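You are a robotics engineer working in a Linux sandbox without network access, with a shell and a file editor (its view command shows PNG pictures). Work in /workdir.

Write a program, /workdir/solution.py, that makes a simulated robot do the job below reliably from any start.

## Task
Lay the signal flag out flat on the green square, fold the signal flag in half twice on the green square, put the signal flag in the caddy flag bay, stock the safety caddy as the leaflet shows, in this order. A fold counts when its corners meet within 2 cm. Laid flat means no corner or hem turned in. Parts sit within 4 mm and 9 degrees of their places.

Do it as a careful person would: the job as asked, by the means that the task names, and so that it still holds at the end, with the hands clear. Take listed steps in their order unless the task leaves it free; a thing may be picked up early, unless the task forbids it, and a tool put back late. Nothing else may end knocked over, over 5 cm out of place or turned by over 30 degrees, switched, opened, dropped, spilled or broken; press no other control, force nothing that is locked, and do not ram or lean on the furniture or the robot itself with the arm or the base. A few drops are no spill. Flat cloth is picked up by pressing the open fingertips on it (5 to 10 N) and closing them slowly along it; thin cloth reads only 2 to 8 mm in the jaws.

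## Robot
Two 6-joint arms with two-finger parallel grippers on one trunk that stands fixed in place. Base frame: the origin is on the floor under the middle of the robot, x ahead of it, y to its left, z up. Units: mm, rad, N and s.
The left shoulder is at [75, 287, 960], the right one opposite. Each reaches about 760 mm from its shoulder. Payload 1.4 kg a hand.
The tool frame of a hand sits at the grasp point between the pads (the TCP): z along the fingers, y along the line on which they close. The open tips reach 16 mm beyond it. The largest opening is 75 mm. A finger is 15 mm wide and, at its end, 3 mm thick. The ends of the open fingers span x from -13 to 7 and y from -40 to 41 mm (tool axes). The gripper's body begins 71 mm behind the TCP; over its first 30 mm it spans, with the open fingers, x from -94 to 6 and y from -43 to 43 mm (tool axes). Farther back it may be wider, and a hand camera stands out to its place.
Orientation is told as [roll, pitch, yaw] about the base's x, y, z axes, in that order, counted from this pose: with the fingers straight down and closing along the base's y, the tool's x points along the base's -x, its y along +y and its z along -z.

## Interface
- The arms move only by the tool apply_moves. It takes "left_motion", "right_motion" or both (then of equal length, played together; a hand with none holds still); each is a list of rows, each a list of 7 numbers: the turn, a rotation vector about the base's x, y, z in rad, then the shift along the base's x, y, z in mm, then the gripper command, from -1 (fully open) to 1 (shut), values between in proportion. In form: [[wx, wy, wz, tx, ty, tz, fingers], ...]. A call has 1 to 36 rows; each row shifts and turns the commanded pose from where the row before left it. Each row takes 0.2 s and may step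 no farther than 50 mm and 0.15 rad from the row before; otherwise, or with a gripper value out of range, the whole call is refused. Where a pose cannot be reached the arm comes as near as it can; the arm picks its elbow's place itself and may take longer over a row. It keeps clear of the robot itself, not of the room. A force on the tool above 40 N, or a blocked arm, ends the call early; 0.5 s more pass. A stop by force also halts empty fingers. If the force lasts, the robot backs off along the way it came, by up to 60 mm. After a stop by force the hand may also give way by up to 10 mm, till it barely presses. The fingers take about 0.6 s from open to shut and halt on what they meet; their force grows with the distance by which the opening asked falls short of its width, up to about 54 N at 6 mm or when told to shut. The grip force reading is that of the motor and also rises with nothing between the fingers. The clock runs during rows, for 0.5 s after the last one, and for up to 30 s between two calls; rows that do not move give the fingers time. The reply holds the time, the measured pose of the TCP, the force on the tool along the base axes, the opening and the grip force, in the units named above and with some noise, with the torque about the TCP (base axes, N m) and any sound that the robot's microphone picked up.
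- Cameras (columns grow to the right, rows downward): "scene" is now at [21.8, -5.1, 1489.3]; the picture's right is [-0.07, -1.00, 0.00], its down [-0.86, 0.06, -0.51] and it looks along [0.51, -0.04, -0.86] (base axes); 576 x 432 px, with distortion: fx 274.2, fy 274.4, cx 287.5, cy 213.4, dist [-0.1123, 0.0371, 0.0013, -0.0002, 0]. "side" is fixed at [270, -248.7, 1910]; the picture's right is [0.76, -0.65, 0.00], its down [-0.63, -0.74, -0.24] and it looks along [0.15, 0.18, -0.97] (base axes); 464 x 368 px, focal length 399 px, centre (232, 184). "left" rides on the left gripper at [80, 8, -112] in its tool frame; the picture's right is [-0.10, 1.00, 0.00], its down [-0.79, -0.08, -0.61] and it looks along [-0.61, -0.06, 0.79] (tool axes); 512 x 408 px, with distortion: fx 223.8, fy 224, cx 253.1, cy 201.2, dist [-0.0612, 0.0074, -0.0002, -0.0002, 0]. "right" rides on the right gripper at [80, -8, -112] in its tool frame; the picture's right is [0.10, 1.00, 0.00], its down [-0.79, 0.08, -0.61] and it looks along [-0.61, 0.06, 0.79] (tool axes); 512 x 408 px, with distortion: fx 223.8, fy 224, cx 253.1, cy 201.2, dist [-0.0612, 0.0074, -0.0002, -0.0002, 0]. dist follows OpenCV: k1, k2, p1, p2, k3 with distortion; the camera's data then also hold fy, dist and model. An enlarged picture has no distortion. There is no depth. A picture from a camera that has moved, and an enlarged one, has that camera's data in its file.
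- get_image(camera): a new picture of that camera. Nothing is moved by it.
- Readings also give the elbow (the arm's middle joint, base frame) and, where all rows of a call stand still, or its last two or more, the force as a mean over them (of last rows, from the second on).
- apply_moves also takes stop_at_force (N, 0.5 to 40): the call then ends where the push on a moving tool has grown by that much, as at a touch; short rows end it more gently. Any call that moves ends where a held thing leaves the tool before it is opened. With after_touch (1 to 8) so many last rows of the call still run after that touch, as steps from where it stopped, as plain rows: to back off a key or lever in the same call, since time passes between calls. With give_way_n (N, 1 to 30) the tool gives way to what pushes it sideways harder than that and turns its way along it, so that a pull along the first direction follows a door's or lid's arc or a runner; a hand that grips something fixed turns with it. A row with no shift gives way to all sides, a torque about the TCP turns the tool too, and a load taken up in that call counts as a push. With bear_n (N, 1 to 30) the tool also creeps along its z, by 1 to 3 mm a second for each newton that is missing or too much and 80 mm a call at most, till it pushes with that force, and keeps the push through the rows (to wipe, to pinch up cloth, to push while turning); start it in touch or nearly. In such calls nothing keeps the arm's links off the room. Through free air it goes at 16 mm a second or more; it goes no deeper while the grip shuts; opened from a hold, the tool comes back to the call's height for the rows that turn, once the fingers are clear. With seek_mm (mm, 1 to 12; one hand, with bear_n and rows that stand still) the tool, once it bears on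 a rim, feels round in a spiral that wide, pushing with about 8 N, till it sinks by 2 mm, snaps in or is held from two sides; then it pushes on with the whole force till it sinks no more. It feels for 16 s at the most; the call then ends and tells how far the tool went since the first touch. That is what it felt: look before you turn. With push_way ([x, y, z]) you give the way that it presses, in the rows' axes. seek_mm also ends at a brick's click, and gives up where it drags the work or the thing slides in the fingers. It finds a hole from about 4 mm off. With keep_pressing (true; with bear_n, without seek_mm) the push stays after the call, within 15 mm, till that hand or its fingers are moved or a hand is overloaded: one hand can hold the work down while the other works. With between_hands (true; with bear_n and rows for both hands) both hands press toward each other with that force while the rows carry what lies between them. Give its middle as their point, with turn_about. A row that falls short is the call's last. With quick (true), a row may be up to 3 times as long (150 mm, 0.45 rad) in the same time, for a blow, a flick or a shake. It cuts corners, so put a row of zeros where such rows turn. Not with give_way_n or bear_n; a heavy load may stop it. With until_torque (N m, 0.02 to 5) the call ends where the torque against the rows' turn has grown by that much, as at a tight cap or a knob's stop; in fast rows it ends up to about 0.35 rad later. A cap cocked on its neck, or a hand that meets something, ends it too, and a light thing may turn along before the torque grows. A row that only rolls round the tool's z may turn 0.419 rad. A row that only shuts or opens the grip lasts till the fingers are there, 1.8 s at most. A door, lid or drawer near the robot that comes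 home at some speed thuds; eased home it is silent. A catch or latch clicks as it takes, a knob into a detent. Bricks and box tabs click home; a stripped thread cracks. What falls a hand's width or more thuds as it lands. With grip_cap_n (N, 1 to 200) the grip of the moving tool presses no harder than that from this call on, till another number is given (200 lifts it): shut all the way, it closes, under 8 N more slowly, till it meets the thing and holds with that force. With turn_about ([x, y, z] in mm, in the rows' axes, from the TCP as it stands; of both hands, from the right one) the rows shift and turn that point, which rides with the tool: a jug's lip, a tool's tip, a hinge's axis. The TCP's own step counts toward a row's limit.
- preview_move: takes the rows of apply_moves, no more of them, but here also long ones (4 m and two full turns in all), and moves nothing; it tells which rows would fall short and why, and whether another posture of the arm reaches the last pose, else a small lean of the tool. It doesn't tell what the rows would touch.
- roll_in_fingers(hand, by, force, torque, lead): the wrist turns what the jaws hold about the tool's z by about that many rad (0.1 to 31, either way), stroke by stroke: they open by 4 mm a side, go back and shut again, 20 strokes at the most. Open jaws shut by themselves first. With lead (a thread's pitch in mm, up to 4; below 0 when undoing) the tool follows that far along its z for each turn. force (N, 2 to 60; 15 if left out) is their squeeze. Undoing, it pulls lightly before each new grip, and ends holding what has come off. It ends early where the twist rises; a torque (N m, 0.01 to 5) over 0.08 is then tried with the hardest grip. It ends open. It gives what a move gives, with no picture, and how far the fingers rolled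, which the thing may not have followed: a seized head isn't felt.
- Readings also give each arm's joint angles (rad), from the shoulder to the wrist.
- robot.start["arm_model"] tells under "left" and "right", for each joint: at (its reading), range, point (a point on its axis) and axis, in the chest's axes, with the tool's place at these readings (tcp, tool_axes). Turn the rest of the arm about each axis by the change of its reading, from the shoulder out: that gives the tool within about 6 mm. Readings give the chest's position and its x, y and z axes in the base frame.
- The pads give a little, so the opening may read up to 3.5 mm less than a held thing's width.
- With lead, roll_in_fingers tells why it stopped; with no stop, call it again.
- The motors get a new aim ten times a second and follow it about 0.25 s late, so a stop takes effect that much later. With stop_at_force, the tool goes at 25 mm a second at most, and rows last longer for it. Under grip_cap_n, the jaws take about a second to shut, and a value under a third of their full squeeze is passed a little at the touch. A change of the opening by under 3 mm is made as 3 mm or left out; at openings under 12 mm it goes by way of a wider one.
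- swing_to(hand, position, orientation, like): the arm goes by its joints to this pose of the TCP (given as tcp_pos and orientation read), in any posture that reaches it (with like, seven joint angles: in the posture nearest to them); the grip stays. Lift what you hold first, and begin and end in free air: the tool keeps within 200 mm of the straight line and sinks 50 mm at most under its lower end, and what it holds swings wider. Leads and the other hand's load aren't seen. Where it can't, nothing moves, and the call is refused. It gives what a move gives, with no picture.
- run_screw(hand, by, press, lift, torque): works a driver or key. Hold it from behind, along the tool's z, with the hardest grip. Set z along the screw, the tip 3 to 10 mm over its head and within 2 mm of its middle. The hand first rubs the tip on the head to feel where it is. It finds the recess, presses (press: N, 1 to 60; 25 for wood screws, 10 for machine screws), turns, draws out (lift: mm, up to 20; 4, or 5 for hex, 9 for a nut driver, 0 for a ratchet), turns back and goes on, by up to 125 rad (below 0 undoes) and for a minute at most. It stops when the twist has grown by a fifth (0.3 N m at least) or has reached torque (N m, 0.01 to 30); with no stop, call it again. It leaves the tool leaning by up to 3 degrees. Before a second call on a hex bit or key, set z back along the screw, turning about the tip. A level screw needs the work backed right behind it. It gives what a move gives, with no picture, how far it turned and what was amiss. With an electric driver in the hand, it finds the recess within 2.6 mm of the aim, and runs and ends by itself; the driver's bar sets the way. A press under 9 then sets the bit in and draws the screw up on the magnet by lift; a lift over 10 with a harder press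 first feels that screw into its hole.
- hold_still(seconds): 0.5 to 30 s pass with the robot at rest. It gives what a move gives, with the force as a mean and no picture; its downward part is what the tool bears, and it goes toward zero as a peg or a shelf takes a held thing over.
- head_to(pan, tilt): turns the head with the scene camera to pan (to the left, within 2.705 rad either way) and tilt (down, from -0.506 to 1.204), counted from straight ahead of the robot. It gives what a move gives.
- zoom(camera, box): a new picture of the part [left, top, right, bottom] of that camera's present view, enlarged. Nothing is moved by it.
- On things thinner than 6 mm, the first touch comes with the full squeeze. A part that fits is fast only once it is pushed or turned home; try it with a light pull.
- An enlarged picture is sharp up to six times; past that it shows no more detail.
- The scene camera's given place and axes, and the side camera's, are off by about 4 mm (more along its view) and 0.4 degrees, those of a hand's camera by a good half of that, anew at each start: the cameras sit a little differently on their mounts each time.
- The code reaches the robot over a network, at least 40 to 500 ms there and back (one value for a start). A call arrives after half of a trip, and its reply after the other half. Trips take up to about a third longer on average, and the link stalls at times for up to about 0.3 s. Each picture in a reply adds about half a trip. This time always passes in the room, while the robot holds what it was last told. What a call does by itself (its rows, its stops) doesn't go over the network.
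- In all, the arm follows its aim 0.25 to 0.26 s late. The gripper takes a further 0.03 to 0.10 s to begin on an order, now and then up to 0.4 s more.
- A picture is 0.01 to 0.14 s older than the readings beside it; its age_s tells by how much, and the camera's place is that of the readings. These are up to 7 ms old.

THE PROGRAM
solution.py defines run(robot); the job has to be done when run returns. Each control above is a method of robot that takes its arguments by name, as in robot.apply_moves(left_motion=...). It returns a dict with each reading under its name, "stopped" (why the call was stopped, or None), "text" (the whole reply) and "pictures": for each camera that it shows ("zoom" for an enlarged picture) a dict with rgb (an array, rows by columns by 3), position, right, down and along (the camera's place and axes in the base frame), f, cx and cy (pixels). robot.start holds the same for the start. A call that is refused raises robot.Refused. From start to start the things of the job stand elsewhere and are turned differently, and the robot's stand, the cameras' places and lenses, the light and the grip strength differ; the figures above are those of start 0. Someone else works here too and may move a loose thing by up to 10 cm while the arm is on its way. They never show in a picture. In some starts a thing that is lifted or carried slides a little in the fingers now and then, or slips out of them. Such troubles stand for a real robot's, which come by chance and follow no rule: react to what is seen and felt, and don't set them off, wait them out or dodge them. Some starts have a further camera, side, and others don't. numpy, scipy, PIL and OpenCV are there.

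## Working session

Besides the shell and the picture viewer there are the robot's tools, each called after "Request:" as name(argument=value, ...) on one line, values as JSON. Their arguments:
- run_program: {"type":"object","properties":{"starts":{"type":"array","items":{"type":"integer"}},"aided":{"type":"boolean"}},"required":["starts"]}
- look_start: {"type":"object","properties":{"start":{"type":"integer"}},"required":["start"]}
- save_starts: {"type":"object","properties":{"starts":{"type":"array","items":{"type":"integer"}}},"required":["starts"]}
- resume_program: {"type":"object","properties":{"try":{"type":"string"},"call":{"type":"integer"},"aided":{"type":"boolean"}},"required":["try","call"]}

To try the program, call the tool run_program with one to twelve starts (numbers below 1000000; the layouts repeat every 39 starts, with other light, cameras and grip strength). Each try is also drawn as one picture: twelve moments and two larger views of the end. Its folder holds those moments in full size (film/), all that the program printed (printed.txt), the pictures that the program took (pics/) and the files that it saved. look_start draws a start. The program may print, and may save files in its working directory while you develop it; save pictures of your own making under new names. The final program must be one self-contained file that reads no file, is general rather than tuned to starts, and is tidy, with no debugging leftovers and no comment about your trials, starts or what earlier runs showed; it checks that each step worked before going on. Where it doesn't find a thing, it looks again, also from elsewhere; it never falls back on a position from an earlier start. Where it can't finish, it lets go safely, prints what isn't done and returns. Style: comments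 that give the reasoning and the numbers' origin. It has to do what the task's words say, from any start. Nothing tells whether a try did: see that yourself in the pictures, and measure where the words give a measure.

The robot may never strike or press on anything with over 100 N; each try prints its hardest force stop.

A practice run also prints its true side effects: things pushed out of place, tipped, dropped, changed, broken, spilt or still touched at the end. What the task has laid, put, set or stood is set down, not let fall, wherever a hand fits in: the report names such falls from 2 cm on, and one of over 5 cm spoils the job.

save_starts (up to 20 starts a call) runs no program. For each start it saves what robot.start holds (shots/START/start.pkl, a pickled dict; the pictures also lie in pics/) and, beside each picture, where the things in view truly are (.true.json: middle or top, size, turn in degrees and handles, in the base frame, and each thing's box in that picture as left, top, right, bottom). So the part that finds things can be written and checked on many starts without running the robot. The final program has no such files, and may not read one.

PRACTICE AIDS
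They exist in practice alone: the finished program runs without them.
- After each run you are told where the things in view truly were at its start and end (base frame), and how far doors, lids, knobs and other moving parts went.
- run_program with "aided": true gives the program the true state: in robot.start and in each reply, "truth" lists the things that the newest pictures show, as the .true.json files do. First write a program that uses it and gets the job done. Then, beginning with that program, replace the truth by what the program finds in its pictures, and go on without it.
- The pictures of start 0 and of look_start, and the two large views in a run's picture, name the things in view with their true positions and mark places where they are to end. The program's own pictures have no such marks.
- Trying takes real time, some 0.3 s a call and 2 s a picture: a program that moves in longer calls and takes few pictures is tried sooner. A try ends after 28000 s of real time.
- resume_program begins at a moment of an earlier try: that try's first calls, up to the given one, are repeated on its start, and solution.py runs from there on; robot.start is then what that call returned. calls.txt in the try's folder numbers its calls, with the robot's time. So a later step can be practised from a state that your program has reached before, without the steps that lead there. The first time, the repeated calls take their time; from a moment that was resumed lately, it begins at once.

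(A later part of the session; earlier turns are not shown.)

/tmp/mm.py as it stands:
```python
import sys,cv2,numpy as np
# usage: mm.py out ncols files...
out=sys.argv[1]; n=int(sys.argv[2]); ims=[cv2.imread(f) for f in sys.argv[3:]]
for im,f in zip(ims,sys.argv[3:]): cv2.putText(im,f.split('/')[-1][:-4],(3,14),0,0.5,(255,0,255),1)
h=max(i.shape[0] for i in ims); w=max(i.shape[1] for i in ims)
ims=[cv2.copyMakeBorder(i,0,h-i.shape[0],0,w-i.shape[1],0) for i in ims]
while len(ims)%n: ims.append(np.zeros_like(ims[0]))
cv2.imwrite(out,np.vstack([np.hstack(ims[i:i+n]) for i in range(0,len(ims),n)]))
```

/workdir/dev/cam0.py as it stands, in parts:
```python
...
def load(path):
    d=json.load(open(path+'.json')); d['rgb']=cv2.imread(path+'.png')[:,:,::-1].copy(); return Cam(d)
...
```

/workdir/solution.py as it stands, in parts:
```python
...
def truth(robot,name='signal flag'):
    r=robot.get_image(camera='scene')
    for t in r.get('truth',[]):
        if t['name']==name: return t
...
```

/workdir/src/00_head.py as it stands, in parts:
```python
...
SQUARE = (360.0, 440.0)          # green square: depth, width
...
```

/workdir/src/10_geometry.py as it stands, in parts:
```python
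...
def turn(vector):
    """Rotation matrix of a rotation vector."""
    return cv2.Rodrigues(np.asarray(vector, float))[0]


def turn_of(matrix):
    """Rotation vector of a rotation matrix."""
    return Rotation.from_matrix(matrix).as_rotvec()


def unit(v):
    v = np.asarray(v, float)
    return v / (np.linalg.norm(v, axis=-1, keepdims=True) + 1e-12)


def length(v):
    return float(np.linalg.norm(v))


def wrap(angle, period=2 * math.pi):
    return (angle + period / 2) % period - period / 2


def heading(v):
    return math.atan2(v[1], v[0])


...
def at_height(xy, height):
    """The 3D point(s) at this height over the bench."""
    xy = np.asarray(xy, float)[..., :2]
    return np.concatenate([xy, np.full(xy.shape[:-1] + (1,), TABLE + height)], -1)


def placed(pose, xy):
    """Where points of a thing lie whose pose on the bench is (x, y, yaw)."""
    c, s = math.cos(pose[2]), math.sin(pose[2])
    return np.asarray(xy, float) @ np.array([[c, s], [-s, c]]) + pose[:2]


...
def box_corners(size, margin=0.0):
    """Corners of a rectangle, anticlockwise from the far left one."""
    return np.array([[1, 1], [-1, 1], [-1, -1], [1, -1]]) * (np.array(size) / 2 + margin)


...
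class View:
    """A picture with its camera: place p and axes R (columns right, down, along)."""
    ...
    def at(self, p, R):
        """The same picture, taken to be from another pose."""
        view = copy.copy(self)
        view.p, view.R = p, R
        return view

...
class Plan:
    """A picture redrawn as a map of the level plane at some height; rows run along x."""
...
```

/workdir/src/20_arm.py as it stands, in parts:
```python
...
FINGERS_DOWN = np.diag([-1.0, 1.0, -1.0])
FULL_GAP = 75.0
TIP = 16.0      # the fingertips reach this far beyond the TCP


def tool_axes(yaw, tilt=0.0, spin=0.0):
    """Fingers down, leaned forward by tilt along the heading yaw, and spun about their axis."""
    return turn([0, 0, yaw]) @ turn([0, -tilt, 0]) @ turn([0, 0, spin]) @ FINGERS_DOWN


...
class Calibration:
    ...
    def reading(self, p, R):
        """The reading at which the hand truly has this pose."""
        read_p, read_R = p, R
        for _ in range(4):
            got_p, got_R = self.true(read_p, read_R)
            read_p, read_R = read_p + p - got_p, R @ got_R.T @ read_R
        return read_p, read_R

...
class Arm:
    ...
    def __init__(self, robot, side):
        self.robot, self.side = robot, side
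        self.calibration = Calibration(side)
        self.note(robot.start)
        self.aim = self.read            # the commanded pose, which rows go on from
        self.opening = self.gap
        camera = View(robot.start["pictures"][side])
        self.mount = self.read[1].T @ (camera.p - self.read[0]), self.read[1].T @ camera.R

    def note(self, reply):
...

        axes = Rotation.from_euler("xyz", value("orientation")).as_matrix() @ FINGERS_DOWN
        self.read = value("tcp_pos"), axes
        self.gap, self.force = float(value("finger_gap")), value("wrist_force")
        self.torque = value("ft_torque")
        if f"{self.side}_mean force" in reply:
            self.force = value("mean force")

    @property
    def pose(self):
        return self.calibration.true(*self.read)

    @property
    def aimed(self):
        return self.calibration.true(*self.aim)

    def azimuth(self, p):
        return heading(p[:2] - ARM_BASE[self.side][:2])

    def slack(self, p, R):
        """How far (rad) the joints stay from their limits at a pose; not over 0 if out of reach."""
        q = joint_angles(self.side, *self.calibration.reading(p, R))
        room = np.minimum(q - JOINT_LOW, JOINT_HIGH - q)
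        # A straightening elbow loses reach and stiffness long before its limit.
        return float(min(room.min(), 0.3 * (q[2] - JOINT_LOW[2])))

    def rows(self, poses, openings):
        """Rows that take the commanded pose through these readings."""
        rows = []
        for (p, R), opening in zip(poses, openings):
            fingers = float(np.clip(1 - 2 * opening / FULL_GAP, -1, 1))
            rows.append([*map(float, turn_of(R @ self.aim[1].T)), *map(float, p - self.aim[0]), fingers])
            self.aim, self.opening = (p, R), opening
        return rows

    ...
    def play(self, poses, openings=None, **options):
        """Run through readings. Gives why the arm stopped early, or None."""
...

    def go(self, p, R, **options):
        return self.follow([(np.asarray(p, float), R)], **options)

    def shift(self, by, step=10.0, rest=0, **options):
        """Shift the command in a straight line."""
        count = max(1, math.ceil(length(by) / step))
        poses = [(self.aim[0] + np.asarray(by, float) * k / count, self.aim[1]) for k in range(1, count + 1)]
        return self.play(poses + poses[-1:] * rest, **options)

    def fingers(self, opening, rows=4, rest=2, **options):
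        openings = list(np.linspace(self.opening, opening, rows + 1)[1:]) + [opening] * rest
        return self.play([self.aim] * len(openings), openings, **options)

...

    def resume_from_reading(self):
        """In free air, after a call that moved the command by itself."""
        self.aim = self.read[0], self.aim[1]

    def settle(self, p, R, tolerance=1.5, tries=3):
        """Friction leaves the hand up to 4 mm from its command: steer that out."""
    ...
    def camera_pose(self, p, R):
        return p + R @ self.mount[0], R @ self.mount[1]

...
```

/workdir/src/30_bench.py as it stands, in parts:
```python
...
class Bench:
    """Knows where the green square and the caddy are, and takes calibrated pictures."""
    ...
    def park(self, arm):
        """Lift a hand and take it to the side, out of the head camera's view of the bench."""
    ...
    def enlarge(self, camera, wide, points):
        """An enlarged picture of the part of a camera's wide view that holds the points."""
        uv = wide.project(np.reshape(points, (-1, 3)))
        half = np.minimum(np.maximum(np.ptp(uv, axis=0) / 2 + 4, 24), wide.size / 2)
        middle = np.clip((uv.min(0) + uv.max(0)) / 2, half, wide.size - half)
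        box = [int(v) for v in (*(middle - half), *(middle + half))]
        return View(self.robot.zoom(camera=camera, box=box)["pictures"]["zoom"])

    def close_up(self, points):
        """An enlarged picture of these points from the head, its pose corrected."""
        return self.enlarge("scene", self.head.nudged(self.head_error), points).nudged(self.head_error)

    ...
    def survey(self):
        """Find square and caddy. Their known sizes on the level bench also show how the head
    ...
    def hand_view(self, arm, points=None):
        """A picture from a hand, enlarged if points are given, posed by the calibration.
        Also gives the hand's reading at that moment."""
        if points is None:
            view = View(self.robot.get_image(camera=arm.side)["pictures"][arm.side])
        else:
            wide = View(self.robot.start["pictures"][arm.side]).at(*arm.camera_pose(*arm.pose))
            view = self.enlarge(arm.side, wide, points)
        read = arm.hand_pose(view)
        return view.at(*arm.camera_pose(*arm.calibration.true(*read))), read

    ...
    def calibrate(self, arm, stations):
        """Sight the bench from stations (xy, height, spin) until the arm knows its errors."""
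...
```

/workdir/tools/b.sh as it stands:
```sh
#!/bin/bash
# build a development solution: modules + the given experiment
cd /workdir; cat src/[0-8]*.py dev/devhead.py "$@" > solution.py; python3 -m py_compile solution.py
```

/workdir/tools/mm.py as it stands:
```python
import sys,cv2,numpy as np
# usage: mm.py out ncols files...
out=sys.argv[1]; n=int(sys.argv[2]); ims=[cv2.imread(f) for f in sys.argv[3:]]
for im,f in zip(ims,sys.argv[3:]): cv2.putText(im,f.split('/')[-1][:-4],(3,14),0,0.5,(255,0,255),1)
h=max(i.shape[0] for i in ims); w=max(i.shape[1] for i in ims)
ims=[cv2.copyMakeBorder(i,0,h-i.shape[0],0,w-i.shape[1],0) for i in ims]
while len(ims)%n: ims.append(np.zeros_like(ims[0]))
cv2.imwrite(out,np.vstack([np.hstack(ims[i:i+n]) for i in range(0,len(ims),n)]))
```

```bash
cd /workdir; for d in $(ls -d runs/* | tail -2); do echo $d; cat $d/printed.txt | cut -c1-230; done
```

```text
runs/007_start0
  10 [ 0.19  0.37 -3.57] [-0.54  0.03  0.02] [478.25 217.3    0.01] [ 496.24 -132.99    0.01]
  13 sight left [426.81 106.6  979.39] 163 165 [ 0.93 -1.94 -0.12] [-10.8    2.6   -5.02] [1.06 0.4  0.59]
  16 sight left [506.05  -3.78 941.26] 302 319 [ 1.02 -1.18  0.94] [-3.96  3.   -3.69] [0.59 0.32 0.38]
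  18 sight left [333.19  18.26 888.91] 127 127 [ 0.63  0.52 -2.71] [-4.18 -3.01 -4.48] [0.95 0.54 1.98]
  20 sight left [327.25 345.39 899.3 ] 97 97 [ 0.01 -0.09  0.13] [-3.41 -4.38 -2.11] [1.33 2.33 2.95]
  23 sight left [563.6  356.27 902.25] 70 70 [ 0.23 -0.13 -0.01] [ 0.07 -1.32 -0.45] [4.39 2.26 4.43]
  25 sight left [541.22  66.45 871.23] 115 121 [-0.25  0.2  -0.49] [ 0.26 -0.67 -2.03] [3.5  0.88 2.11]
  28 sight left [ 441.33 -111.24  890.84] 293 315 [ 0.37 -0.34  0.13] [ 2.06 -3.7  -0.95] [0.25 0.29 0.2 ]
  30 sight left [378.71 216.26 958.87] 180 186 [-0.4  -0.25  0.13] [-0.51  1.08 -1.07] [0.42 0.43 0.24]
  30 [ 0.85 -0.61 -0.25 -1.15 -0.53 -0.07  0.41 -0.35  0.87 -0.28 -0.83  0.04 -0.06 -0.18  0.72 -0.38 -1.02  0.33 -1.51  0.17 -0.09]
  36 sight right [ 433.74 -201.11  996.21] 168 174 [-1.19 -1.85  0.86] [-0.88  9.75  3.29] [0.5  0.26 0.35]
  39 sight right [ 535.   -231.83  963.37] 193 209 [ 0.09 -0.1  -1.67] [ 2.56 -0.85  0.47] [0.94 0.24 0.44]
  41 sight right [ 402.29 -139.37  904.72] 95 110 [ 2.2   2.64 -2.38] [-5.59  2.35 -4.53] [0.62 0.49 0.25]
  44 sight right [ 554.16 -101.91  907.84] 328 386 [-0.06 -0.44 -0.61] [0.48 0.66 0.01] [0.25 0.11 0.13]
  46 sight right [436.06  67.42 912.44] 226 249 [-0.4  -0.11  0.03] [-1.09 -2.54 -0.98] [0.37 0.24 0.21]
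  48 sight right [355.97 -12.71 888.39] 172 178 [-0.48  0.12 -0.32] [ 1.94 -1.72 -1.36] [0.26 0.48 0.54]
  51 sight right [ 380.34 -303.38  970.07] 38 38 [ 0.01 -0.19 -0.22] [0.27 0.01 0.01] [3.1  3.58 5.77]
  53 sight right [ 517.34 -129.78  870.76] 167 177 [0.13 0.27 0.29] [-0.29  0.36  0.11] [0.3  0.12 0.17]
  53 [ 1.25 -0.03  0.22  0.74 -0.72 -1.12  0.13  0.06  0.3  -0.16 -0.03  0.19  0.11  0.51 -0.07 -0.48 -1.86  0.45  0.47 -0.07 -0.3 ]
runs/007_start16
   9 [-0.37 -0.02  2.6 ] [ 0.1  -0.26 -0.01] [536.97 215.69   0.01] [ 554.02 -134.64    0.01]
  12 sight left [484.7  110.88 975.52] 184 188 [ 1.63  0.43 -0.67] [-2.57 -0.46 -0.5 ] [0.82 0.33 0.41]
  14 sight left [565.64  -6.42 938.31] 360 376 [ 1.26 -1.43  1.05] [-1.01  3.12 -2.18] [0.53 0.31 0.39]
  16 sight left [394.27  16.48 891.77] 126 130 [ 2.    1.25 -2.55] [-4.22  1.45 -7.5 ] [0.7  0.37 1.25]
  19 sight left [385.51 344.2  899.25] 96 96 [ 0.15 -0.09  0.16] [ 1.11  0.22 -2.55] [1.32 1.22 2.19]
  21 sight left [623.34 356.4  902.44] 35 35 [-0.23 -0.09 -0.27] [ 1.36 -4.95 -0.67] [4.59 2.9  4.34]
  23 sight left [596.5   61.03 873.74] 159 166 [-0.08  0.21 -0.39] [-0.07 -1.28 -0.16] [0.82 0.28 0.39]
  26 sight left [ 496.33 -109.95  889.21] 306 333 [ 0.35 -0.6  -0.08] [-1.08 -1.85 -2.88] [0.23 0.29 0.2 ]
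  28 sight left [436.01 215.58 956.25] 168 177 [-0.46  0.23  0.19] [-0.14  1.18 -0.83] [0.48 0.45 0.21]
  28 [ 0.1   0.08 -0.68 -0.86  0.57 -0.49  0.62 -0.03  0.49  0.78 -0.28  0.07 -1.08  0.39 -0.35 -0.22 -1.93  0.04 -1.09 -0.28 -0.04]
  34 sight right [ 502.52 -196.83 1004.72] 265 276 [ 0.09 -0.13 -0.25] [-2.26  1.45 -1.09] [0.83 0.29 0.35]
  37 sight right [ 591.45 -233.21  959.33] 266 298 [ 0.11 -1.6   0.29] [1.78 1.1  1.87] [0.61 0.2  0.38]
  39 sight right [ 457.53 -138.44  898.71] 84 95 [ 0.79  0.14 -0.93] [-2.95  3.36 -2.66] [0.68 0.83 0.24]
  42 sight right [ 613.97 -106.4   908.35] 273 350 [ 0.46 -0.36  0.15] [-0.99  1.   -0.57] [0.26 0.19 0.16]
  44 sight right [496.38  70.71 910.69] 211 230 [-0.27 -0.13  0.1 ] [-1.08 -1.07 -0.81] [0.33 0.25 0.22]
  46 sight right [415.38 -12.13 888.91] 180 210 [-0.69  0.43 -0.95] [ 1.89  0.71 -0.44] [0.37 0.49 0.6 ]
  48 sight right [ 437.5  -304.39  969.18] 45 45 [-0.13  0.02  0.02] [-0.18 -1.27 -0.45] [2.96 3.6  5.75]
  50 sight right [ 573.05 -131.44  873.84] 212 240 [0.17 0.08 0.2 ] [ 0.68 -0.22  0.38] [0.25 0.21 0.12]
  50 [ 0.33  0.16 -0.38 -0.37  0.25 -0.62  0.46 -0.26  0.02 -0.67 -0.25  0.2  -0.23 -0.36 -0.91 -0.78 -1.53  0.13 -0.27 -0.23 -0.18]
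```

```bash
cd /workdir; python3 - <<'E'
s=open('src/20_arm.py').read()
s=s.replace('''        camera = View(robot.start["pictures"][side])
        self.mount = self.read[1].T @ (camera.p - self.read[0]), self.read[1].T @ camera.R
''','''        self.lens = View(robot.start["pictures"][side])
        self.mount = self.read[1].T @ (self.lens.p - self.read[0]), self.read[1].T @ self.lens.R
''')
open('src/20_arm.py','w').write(s)
s=open('src/30_bench.py').read()
s=s.replace('''View(self.robot.start["pictures"][arm.side]).at(''','''arm.lens.at(''')
open('src/30_bench.py','w').write(s)
E
cat > dev/devhead.py <<'E'
import pickle, time, os
np.set_printoptions(precision=2,suppress=True,linewidth=190)
T0=time.time()
_log=open('log.txt','w')
class Counted:
    def __init__(s,robot,n=0): s.r=robot; s.n=n; s.start=robot.start; s.Refused=robot.Refused; s.last=None; s.truth={}; s.trace=open('trace.txt','w'); global ROBOT; ROBOT=s
    def __getattr__(s,k):
        f=getattr(s.r,k)
        def call(**a):
            s.n+=1; r=f(**a); s.last=r
            for t in r.get('truth',[]) or []: s.truth[t['name']]=t
            if 'clock' in r:
                for h in ('left','right'):
                    if h+'_motion' in a or a.get('hand')==h: print(s.n,r['clock'],h,len(a.get(h+'_motion',[])),{x:y for x,y in a.items() if 'motion' not in x},r[h+'_tcp_pos'],r[h+'_orientation'],r[h+'_wrist_force'],r[h+'_ft_torque'],r[h+'_finger_gap'],r[h+'_grip_force'],r['stopped'],[l for l in r['text'].split('\n') if 'sound' in l or 'hear' in l or 'short' in l],file=s.trace,flush=True)
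            return r
        return call
ROBOT=None
def LOG(*a): print('%4.0f #%d'%(time.time()-T0,ROBOT.n if ROBOT else 0),*[round(float(x),2) if isinstance(x,(float,np.floating)) else x for x in a],file=_log,flush=True)
def _flat(o):
    if isinstance(o,(list,tuple)): return type(o)(_flat(x) for x in o)
    if isinstance(o,dict): return {k:_flat(v) for k,v in o.items()}
    if isinstance(o,Counted): return {'__robot__':1}
    if type(o).__name__ in globals() and hasattr(o,'__dict__'): return {'__cls__':type(o).__name__,'d':_flat(vars(o))}
    return o
def _unflat(o):
    if isinstance(o,(list,tuple)): return type(o)(_unflat(x) for x in o)
    if isinstance(o,dict):
        if '__robot__' in o: return ROBOT
        if '__cls__' in o:
            x=object.__new__(globals()[o['__cls__']]); vars(x).update(_unflat(o['d'])); return x
        return {k:_unflat(v) for k,v in o.items()}
    return o
def mark(b,tag=''):
    pickle.dump(_flat(b),open('state_%d.pkl'%ROBOT.n,'wb')); LOG('MARK',tag)
def restore(robot,run,n):
    Counted(robot,n); return _unflat(pickle.load(open('/workdir/runs/%s/state_%d.pkl'%(run,n),'rb')))
def snap(b,pts,tag):
    v=b.close_up(pts); cv2.imwrite('s%03d_%s.png'%(ROBOT.n,tag),v.rgb[:,:,::-1]); t=ROBOT.truth.get('signal flag')
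    if t: LOG('snap',tag,t['own_corners'],t['top_z'],t['lies_open'])
    return v
def snap_sq(b,tag): return snap(b,np.vstack([at_height(placed(b.square,box_corners(SQUARE,40)),h) for h in (0,120)]),tag)
def snap_at(b,p,tag,r=70): return snap(b,np.array(p)+r*np.array([[1,1,0],[-1,-1,0],[1,-1,0],[-1,1,0]]),tag)
def snap_hand(b,arm,tag):
    v=b.enlarge(arm.side,arm.lens.at(*arm.camera_pose(*arm.pose)),arm.pose[0]+np.array([[-45,-75,-10],[-45,75,-10],[30,0,20]])@(arm.pose[1]@FINGERS_DOWN).T); cv2.imwrite('s%03d_%s.png'%(ROBOT.n,tag),v.rgb[:,:,::-1])
def snap_side(b,p,tag,r=120):
    v=b.enlarge('side',View(ROBOT.r.get_image(camera='side')['pictures']['side']),np.array(p)+r*np.array([[1,1,0],[-1,-1,0],[1,-1,0],[-1,1,0]])); ROBOT.n+=1; cv2.imwrite('s%03d_%s.png'%(ROBOT.n,tag),v.rgb[:,:,::-1])
def world(b,p):
    "true base-frame point -> the program's frame"
    t=ROBOT.truth['green square']['top']
    return placed(b.square,np.array(p,float)[...,:2]-t[:2])
def start_up(robot):
    b=Bench(Counted(robot)); L,R=b.left,b.right
    b.park(L); b.park(R); b.survey()
    G=lambda x,y:placed(b.square,(x,y))
    b.calibrate(L,[(G(-60,-100),230,0),(G(30,-220),200,0),(G(-150,-200),150,.6),(G(-150,130),160,-.7),(G(60,-150),130,-.3),(G(-40,-330),150,0),(G(-100,0),220,0)])
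    return b
E
cat > dev/cloth.py <<'E'
def level_axes(arm,xy,closing,slack=.12,prefer=0):
    best=None
    for tilt in sorted(np.radians(np.arange(-45,46,5)),key=lambda t:abs(t-prefer)):
        for yaw in sorted((wrap(closing-math.pi/2),wrap(closing+math.pi/2)),key=lambda y:abs(wrap(y-arm.azimuth(xy)))):
            R=tool_axes(yaw,tilt)
            if arm.slack(tcp_for(at_height(xy,0),R),R)>slack and arm.slack(tcp_for(at_height(xy,60),R),R)>.03: return R
def tcp_for(tip,R): return tip-R@np.array([-3,0,TIP])
def tip_of(arm):
    p,R=arm.pose; return p+R@np.array([-3,0,TIP])
def pinch(b,arm,xy,R,opening=60,force=7,h=0,rows=10,pics=True):
    arm.go(tcp_for(at_height(xy,70),R),R,opening=opening)
    p=tcp_for(at_height(xy,h+14),R); arm.go(p,R,step=20,rest=3); arm.settle(p,R,tolerance=2.5)
    arm.shift([0,0,-15-h],step=5)
    arm.play([arm.aim]*6,bear_n=force,push_way=[0,0,-1]); LOG('down',tip_of(arm),arm.force,arm.torque)
    if pics: snap_hand(b,arm,'down')
    arm.fingers(0,rows=rows,rest=2,bear_n=force,push_way=[0,0,-1]); LOG('shut',tip_of(arm),arm.force,arm.gap)
    if pics: snap_hand(b,arm,'shut')
    s=arm.shift([0,0,35],step=6,rest=2); arm.resume_from_reading(); LOG('up',tip_of(arm),arm.force,arm.gap,s)
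    if pics: snap_hand(b,arm,'up'); snap_at(b,tip_of(arm),'up',110)
E
cat > dev/e4.py <<'E'
def run(robot):
    b=start_up(robot); L=b.left; snap_sq(b,'start'); mark(b)
    A,B,C,D=world(b,ROBOT.truth['signal flag']['own_corners'])
    e=unit(B-C); n=np.array([e[1],-e[0]]); n*=np.sign(n@(C-A)); n*=-1 if n[1]>0 else 1
    LOG(e,n)
    xy=C+e*110+n*20
    R=level_axes(L,xy,heading(e)); pinch(b,L,xy,R)
    u=unit(D-A); v=np.array([u[1],-u[0]])
    end=D+v*360-u*110
    for k in (.25,.5,.75,1):
        q=xy+(end-xy)*k; z=20+90*math.sin(math.pi*k)+(30 if k==1 else 0)
        s=L.go(tcp_for(at_height(q,z),R),R,step=15); LOG(tip_of(L),L.gap,s); snap_sq(b,'k%g'%k)
    L.fingers(50); snap_sq(b,'open'); b.park(L); snap_sq(b,'end'); mark(b)
E
tools/b.sh dev/cloth.py dev/e4.py; cat > tools/last.sh <<'E'
#!/bin/bash
cd /workdir; d=$(ls -d runs/* | tail -1); echo $d; grep -v ' sight ' $d/log.txt | cut -c1-220; python3 tools/mm.py v/m.png ${1:-4} $d/s[0-9]*.png; python3 -c "
import cv2
im=cv2.imread('v/m.png'); k=min(1,1700/im.shape[1]); cv2.imwrite('v/m.png',cv2.resize(im,None,fx=k,fy=k,interpolation=cv2.INTER_AREA))"
E
chmod +x tools/last.sh
```

```text
(no output)
```

Request:
run_program(starts=[0], aided=true)

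```text
start 0: the program ran to its end; ended at 64 s after 44 calls; force stops 0; side effects: none; picture: runs/008_start0/film.png
truly, at the start (base frame, mm): signal flag middle [485.0, 176.0, 743.0], its own corners [[326.0, 320.0, 740.0], [334.0, 25.0, 740.0], [550.0, 239.0, 741.0], [629.0, 351.0, 740.0]], 74% lying open; green square top [485.0, 215.0, 740.0], turned -90.0 degrees; caddy flag bay top [437.0, -135.0, 744.0], turned -90.0 degrees; signal horn middle [485.0, -342.0, 804.0], turned 43.0 degrees; flashlight middle [572.0, -547.0, 797.0], turned 57.0 degrees; spare plug tube middle [487.0, -420.0, 790.0], turned -137.0 degrees; shear pin tube middle [365.0, -455.0, 775.0], turned -53.0 degrees; large bung middle [425.0, -474.0, 782.0], turned 18.0 degrees; medium bung middle [553.0, -440.0, 776.0], turned -125.0 degrees; small bung middle [420.0, -359.0, 770.0], turned -109.0 degrees; patch tub middle [360.0, -324.0, 778.0], turned -177.0 degrees; safety caddy middle [500.0, -135.0, 760.0], turned -90.0 degrees
truly, at the end (base frame, mm): signal flag middle [501.0, 141.0, 759.0], its own corners [[357.0, 199.0, 740.0], [441.0, 32.0, 758.0], [510.0, 188.0, 749.0], [616.0, 275.0, 740.0]], 38% lying open; green square top [485.0, 215.0, 740.0], turned -90.0 degrees; caddy flag bay top [437.0, -135.0, 744.0], turned -90.0 degrees; signal horn middle [485.0, -342.0, 804.0], turned 43.0 degrees; flashlight middle [572.0, -547.0, 797.0], turned 57.0 degrees; spare plug tube middle [487.0, -420.0, 790.0], turned -137.0 degrees; shear pin tube middle [365.0, -455.0, 775.0], turned -53.0 degrees; large bung middle [425.0, -474.0, 782.0], turned 18.0 degrees; medium bung middle [553.0, -440.0, 776.0], turned -125.0 degrees; small bung middle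 [420.0, -359.0, 770.0], turned -109.0 degrees; patch tub middle [360.0, -324.0, 778.0], turned -177.0 degrees; safety caddy middle [500.0, -135.0, 760.0], turned -90.0 degrees
```

```bash
/workdir/tools/last.sh
```

```text
runs/008_start0
  28 #22 snap start [[326.0, 320.0, 740.0], [334.0, 25.0, 740.0], [550.0, 239.0, 741.0], [629.0, 351.0, 740.0]] 769.0 0.74
  28 #22 MARK 
  28 #22 [-0.7  -0.71] [ 0.71 -0.7 ]
  35 #26 down [479.08 150.38 736.08] [-0.55 -0.16  6.16] [-0.12 -0.05  0.05]
  64 #28 shut [478.14 152.97 736.83] [ 1.41 -0.61  8.35] 1.9
  74 #30 up [479.8  151.88 762.96] [ 0.3  -0.24 -1.75] 1.9 None
  77 #32 snap up [[331.0, 316.0, 741.0], [366.0, 44.0, 740.0], [510.0, 223.0, 741.0], [621.0, 332.0, 740.0]] 799.0 0.61
  83 #33 [491.   133.51 792.91] 1.9 None
  85 #34 snap k0.25 [[353.0, 249.0, 740.0], [412.0, 50.0, 740.0], [523.0, 186.0, 767.0], [603.0, 310.0, 740.0]] 839.0 0.48
  91 #35 [481.74 134.08 792.88] 1.9 None
  93 #36 snap k0.5 [[365.0, 216.0, 740.0], [447.0, 58.0, 740.0], [529.0, 164.0, 788.0], [606.0, 280.0, 740.0]] 874.0 0.39
 100 #37 [492.61 124.71 797.05] 1.9 None
 102 #38 snap k0.75 [[361.0, 206.0, 740.0], [448.0, 34.0, 741.0], [509.0, 175.0, 758.0], [613.0, 273.0, 740.0]] 835.0 0.37
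 109 #39 [494.36 120.6  789.54] 1.9 None
 111 #40 snap k1 [[358.0, 200.0, 740.0], [441.0, 32.0, 761.0], [505.0, 185.0, 751.0], [615.0, 274.0, 740.0]] 811.0 0.38
 127 #42 snap open [[357.0, 199.0, 740.0], [441.0, 32.0, 758.0], [509.0, 187.0, 750.0], [615.0, 275.0, 740.0]] 809.0 0.38
 133 #44 snap end [[357.0, 199.0, 740.0], [441.0, 32.0, 758.0], [510.0, 188.0, 749.0], [616.0, 275.0, 740.0]] 809.0 0.38
 133 #44 MARK 
```

View /workdir/v/m.png

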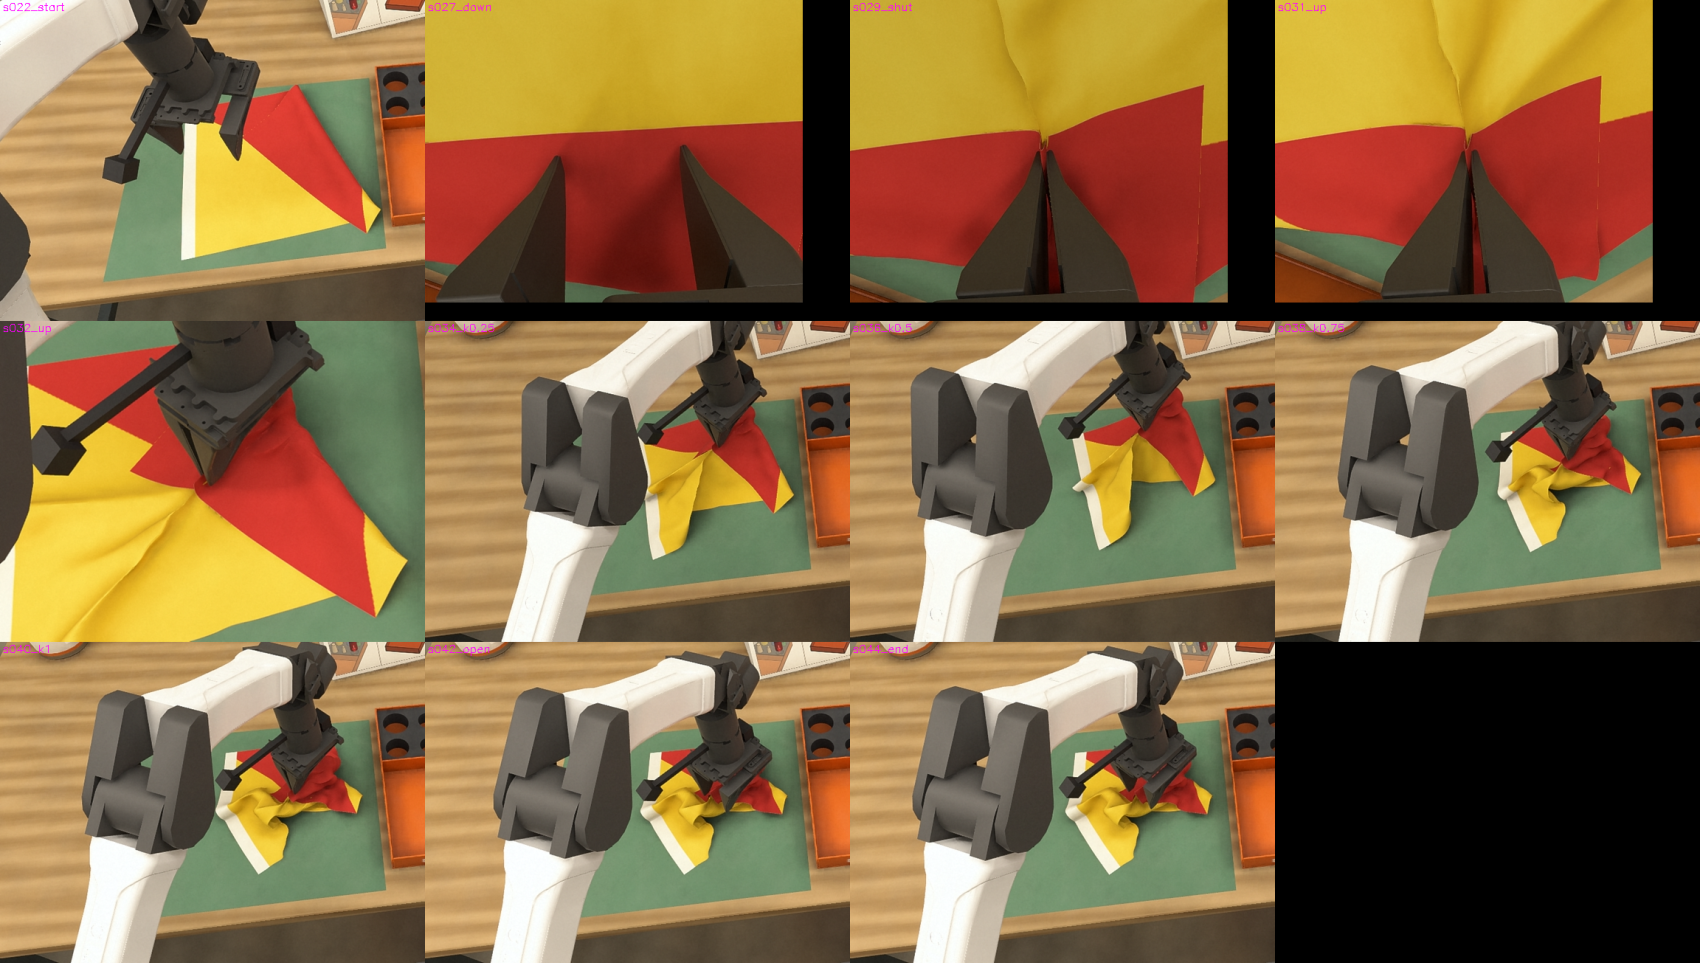

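```bash
cd /workdir; tail -14 runs/008_start0/trace.txt | cut -c1-420
```

```text
18 33.3 left 9 {} [452.9, -103.6, 881.2] [0.026, -0.511, -0.841] [-2.6, 0.8, -0.3] [0.01, -0.02, 0.01] 75.0 0.1 None []
20 36.9 left 12 {} [387.6, 217.2, 960.7] [0.021, 0.012, -0.257] [1.1, -0.8, -1.3] [-0.02, -0.03, 0.01] 75.0 0.1 None []
23 39.6 left 5 {} [487.3, 156.0, 833.8] [-0.012, 0.091, -0.765] [-3.0, 1.2, 0.9] [0.02, 0.02, 0.05] 60.0 0.0 None []
24 41.5 left 6 {} [485.3, 156.7, 779.1] [-0.019, 0.101, -0.784] [-0.5, 0.8, 1.5] [-0.05, 0.06, 0.0] 60.0 0.0 None []
25 42.9 left 3 {} [485.2, 156.5, 766.1] [-0.019, 0.103, -0.784] [-2.1, 1.6, 1.3] [0.03, 0.05, 0.02] 60.0 0.1 None []
26 44.9 left 6 {'bear_n': 7, 'push_way': [0, 0, -1]} [485.2, 156.9, 759.4] [-0.017, 0.105, -0.785] [0.5, -0.4, 11.5] [-0.12, -0.05, 0.05] 60.0 0.0 None []
28 50.8 left 12 {'bear_n': 7, 'push_way': [0, 0, -1]} [484.3, 159.3, 760.3] [-0.007, 0.113, -0.789] [3.7, -2.2, 8.4] [-0.11, -0.08, 0.03] 1.9 53.7 None []
30 53.6 left 8 {} [486.0, 158.2, 786.2] [-0.004, 0.108, -0.791] [0.4, -0.6, -1.6] [0.03, -0.04, 0.01] 1.9 53.8 None []
33 55.8 left 6 {} [497.8, 139.9, 816.0] [0.0, 0.096, -0.797] [-0.1, 0.4, 0.4] [-0.01, -0.04, 0.01] 1.9 53.9 None ['left hand out of reach, approached as far as the arm can: row 3 (row 3: joint 4 at its end (1 is at the shoulder); short by 4.0 mm and 0.0 rad)']
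35 57.1 left 4 {} [489.2, 140.5, 817.0] [-0.014, 0.129, -0.799] [2.0, -0.2, -1.4] [0.08, 0.01, -0.02] 1.9 54.1 None ['left hand out of reach, approached as far as the arm can: row 1 (row 1: joint 4 at its end (1 is at the shoulder); short by 10.0 mm and 0.0 rad)']
37 58.5 left 4 {} [499.0, 131.5, 819.4] [0.011, 0.073, -0.797] [0.0, -0.1, 0.9] [-0.01, -0.01, -0.03] 1.9 54.0 None ['left hand out of reach, approached as far as the arm can: row 1 (row 1: joint 4 at its end (1 is at the shoulder); short by 7.0 mm and 0.0 rad)']
39 59.9 left 4 {} [500.9, 127.4, 811.9] [0.01, 0.07, -0.796] [-1.2, 0.6, 0.2] [0.01, 0.01, -0.04] 1.9 54.4 None ['left hand out of reach, approached as far as the arm can: row 1 (row 1: joint 4 at its end (1 is at the shoulder); short by 8.0 mm and 0.0 rad)']
41 62.5 left 6 {} [494.2, 129.3, 809.0] [0.0, 0.099, -0.798] [2.4, 0.4, -0.9] [0.01, 0.0, -0.01] 49.9 0.0 None []
43 63.8 left 21 {} [495.8, 129.0, 818.3] [0.005, 0.085, -0.798] [1.9, -0.3, -0.6] [0.01, -0.03, 0.01] 49.9 0.1 None ['left hand out of reach, approached as far as the arm can: row 1 (row 1: joint 4 at its end (1 is at the shoulder); short by 34.0 mm and 0.0 rad)']
```

```bash
cd /workdir; python3 - <<'E'
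s=open('src/20_arm.py').read()
a=s.index('    def rows(self'); b=s.index('    def go(self')
s=s[:a]+'''    def leaned(self, p, R, pivot=TIP_IN_TOOL, slack=0.1):
        """The pose itself if it is well in reach. Else the tool leans forward about a point
        of its own, just far enough: that brings the wrist nearer and unbends it."""
        azimuth = self.azimuth(p)
        axis = np.array([math.sin(azimuth), -math.cos(azimuth), 0])
        best = (-np.inf, p, R)
        for angle in np.radians(np.arange(0, 80, 1.5)):
            axes = turn(axis * angle) @ R
            spot = p + (R - axes) @ pivot
            room = self.slack(spot, axes)
            if room > best[0]:
                best = (room, spot, axes)
            if room > slack:
                break
        return best[1:]

    def rows(self, poses, openings):
        """Rows that take the commanded pose through these readings."""
        rows = []
        for (p, R), opening in zip(poses, openings):
            fingers = float(np.clip(1 - 2 * opening / FULL_GAP, -1, 1))
            rows.append([*map(float, turn_of(R @ self.aim[1].T)), *map(float, p - self.aim[0]), fingers])
            self.aim, self.opening = (p, R), opening
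        return rows

    def play(self, poses, openings=None, **options):
        return play({self: (poses, openings or [self.opening] * len(poses))}, **options)

    def follow(self, way, opening=None, **options):
        return follow({self: way}, openings=None if opening is None else {self: opening}, **options)

'''+s[b:]
s=s.replace('''TIP = 16.0      # the fingertips reach this far beyond the TCP
''','''TIP_IN_TOOL = np.array([-3.0, 0.0, 16.0])     # midway between the fingertips
''')
s=s.replace('''    def resume_from_reading''','''    @property
    def tip(self):
        p, R = self.pose
        return p + R @ TIP_IN_TOOL

    def resume_from_reading''')
s+='''def play(plans, **options):
    """Run arms through readings and openings, row by row. Gives why they stopped early, or None."""
    robot = next(iter(plans)).robot
    for first in range(0, len(next(iter(plans.values()))[0]), 36):
        part = slice(first, first + 36)
        motions = {f"{arm.side}_motion": arm.rows(poses[part], openings[part])
                   for arm, (poses, openings) in plans.items()}
        reply = robot.apply_moves(**motions, **options)
        why = reply["stopped"] or ("out of reach" if "out of reach" in reply["text"] else None)
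        for arm, (poses, _) in plans.items():
            arm.note(reply)
            if why:
                # The command now lies about as far along the rows as the tool got.
                _, R = min(poses[part], key=lambda pose: length(pose[0] - arm.read[0]))
                arm.aim = arm.read[0], R if length(turn_of(R @ arm.read[1].T)) < 0.04 else arm.read[1]
        if why:
            LOG("STOPPED", why)
            return why
    return None


def between(a, b, share):
    """The pose at a share of the straight way from pose a to pose b."""
    return a[0] + (b[0] - a[0]) * share, turn(turn_of(b[1] @ a[1].T) * share) @ a[1]


def follow(ways, step=40.0, openings=None, rest=0, **options):
    """Take arms together through equally many true poses, at most step mm a row, leaning a
    tool where it would be out of reach; then stand still for some rows."""
    def divide(a, b, step):
        # A row may turn 0.15 rad; slow moves turn more slowly too.
        count = max(max(length(b[arm][0] - a[arm][0]) / step,
                        length(turn_of(b[arm][1] @ a[arm][1].T)) / min(0.14, step / 120)) for arm in a)
        count = max(1, math.ceil(count))
        return [{arm: between(a[arm], b[arm], k / count) for arm in a} for k in range(1, count + 1)]

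    at, last, rows = {arm: arm.aimed for arm in ways}, {arm: arm.aim for arm in ways}, []
    for poses in zip(*ways.values()):
        goal = dict(zip(ways, poses))
        for row in divide(at, goal, step):
            readings = {arm: arm.calibration.reading(*arm.leaned(*row[arm], slack=0.07)) for arm in ways}
            rows += divide(last, readings, min(49.0, 1.5 * step))
            last = readings
        at = goal
    rows += rows[-1:] * rest
    return play({arm: ([row[arm] for row in rows], [(openings or {}).get(arm, arm.opening)] * len(rows))
                 for arm in ways}, **options)


'''
open('src/20_arm.py','w').write(s)
s=open('dev/devhead.py').read()
s=s.replace('''    return b
''','''    b.park(L); C=lambda x,y:placed(b.caddy,(x,y))
    b.calibrate(R,[(C(-60,-60),260,0),(C(40,-100),220,.6),(C(-100,0),160,-.6),(C(60,30),170,0),(C(-60,200),170,0),(C(-140,120),150,.5),(C(20,0),130,0)])
    b.park(R)
    return b
''')
open('dev/devhead.py','w').write(s)
s=open('dev/cloth.py').read()
s=s.replace("R@np.array([-3,0,TIP])","R@TIP_IN_TOOL")
open('dev/cloth.py','w').write(s)
E
cat > dev/e5.py <<'E'
def run(robot):
    b=start_up(robot); L=b.left; v=snap_sq(b,'start'); mark(b)
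    A,B,C,D=world(b,ROBOT.truth['signal flag']['own_corners']); LOG(A,B,C,D)
    v=snap_at(b,at_height(B,0),'B',70); snap_side(b,at_height(B,0),'Bs',70)
    p=Plan(v,B-70,B+70,0,.3); cv2.imwrite('s099_plan.png',p.rgb[::-1,::-1,::-1])
E
tools/b.sh dev/cloth.py dev/e5.py
```

```text
(no output)
```

Request:
run_program(starts=[0], aided=true)

```text
start 0: the program ran to its end; ended at 71 s after 41 calls; force stops 0; side effects: none; picture: runs/009_start0/film.png
truly, at the start (base frame, mm): signal flag middle [485.0, 176.0, 743.0], its own corners [[326.0, 320.0, 740.0], [334.0, 25.0, 740.0], [550.0, 239.0, 741.0], [629.0, 351.0, 740.0]], 74% lying open; green square top [485.0, 215.0, 740.0], turned -90.0 degrees; caddy flag bay top [437.0, -135.0, 744.0], turned -90.0 degrees; signal horn middle [485.0, -342.0, 804.0], turned 43.0 degrees; flashlight middle [572.0, -547.0, 797.0], turned 57.0 degrees; spare plug tube middle [487.0, -420.0, 790.0], turned -137.0 degrees; shear pin tube middle [365.0, -455.0, 775.0], turned -53.0 degrees; large bung middle [425.0, -474.0, 782.0], turned 18.0 degrees; medium bung middle [553.0, -440.0, 776.0], turned -125.0 degrees; small bung middle [420.0, -359.0, 770.0], turned -109.0 degrees; patch tub middle [360.0, -324.0, 778.0], turned -177.0 degrees; safety caddy middle [500.0, -135.0, 760.0], turned -90.0 degrees
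truly, at the end (base frame, mm): signal flag middle [485.0, 176.0, 743.0], its own corners [[326.0, 320.0, 740.0], [334.0, 25.0, 740.0], [550.0, 239.0, 741.0], [629.0, 351.0, 740.0]], 74% lying open; green square top [485.0, 215.0, 740.0], turned -90.0 degrees; caddy flag bay top [437.0, -135.0, 744.0], turned -90.0 degrees; signal horn middle [485.0, -342.0, 804.0], turned 43.0 degrees; flashlight middle [572.0, -547.0, 797.0], turned 57.0 degrees; spare plug tube middle [487.0, -420.0, 790.0], turned -137.0 degrees; shear pin tube middle [365.0, -455.0, 775.0], turned -53.0 degrees; large bung middle [425.0, -474.0, 782.0], turned 18.0 degrees; medium bung middle [553.0, -440.0, 776.0], turned -125.0 degrees; small bung middle [420.0, -359.0, 770.0], turned -109.0 degrees; patch tub middle [360.0, -324.0, 778.0], turned -177.0 degrees
[ WARN:0@57.938] global loadsave.cpp:1063 imwrite_ Unsupported depth image for selected encoder is fallbacked to CV_8U.
```

```bash
/workdir/tools/last.sh
```

```text
runs/009_start0
  56 #38 snap start [[326.0, 320.0, 740.0], [334.0, 25.0, 740.0], [550.0, 239.0, 741.0], [629.0, 351.0, 740.0]] 769.0 0.74
  56 #38 MARK 
  56 #38 [318.54 320.88] [328.99  25.96] [543.21 241.75] [621.27 354.4 ]
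  56 #39 snap B [[326.0, 320.0, 740.0], [334.0, 25.0, 740.0], [550.0, 239.0, 741.0], [629.0, 351.0, 740.0]] 769.0 0.74
```

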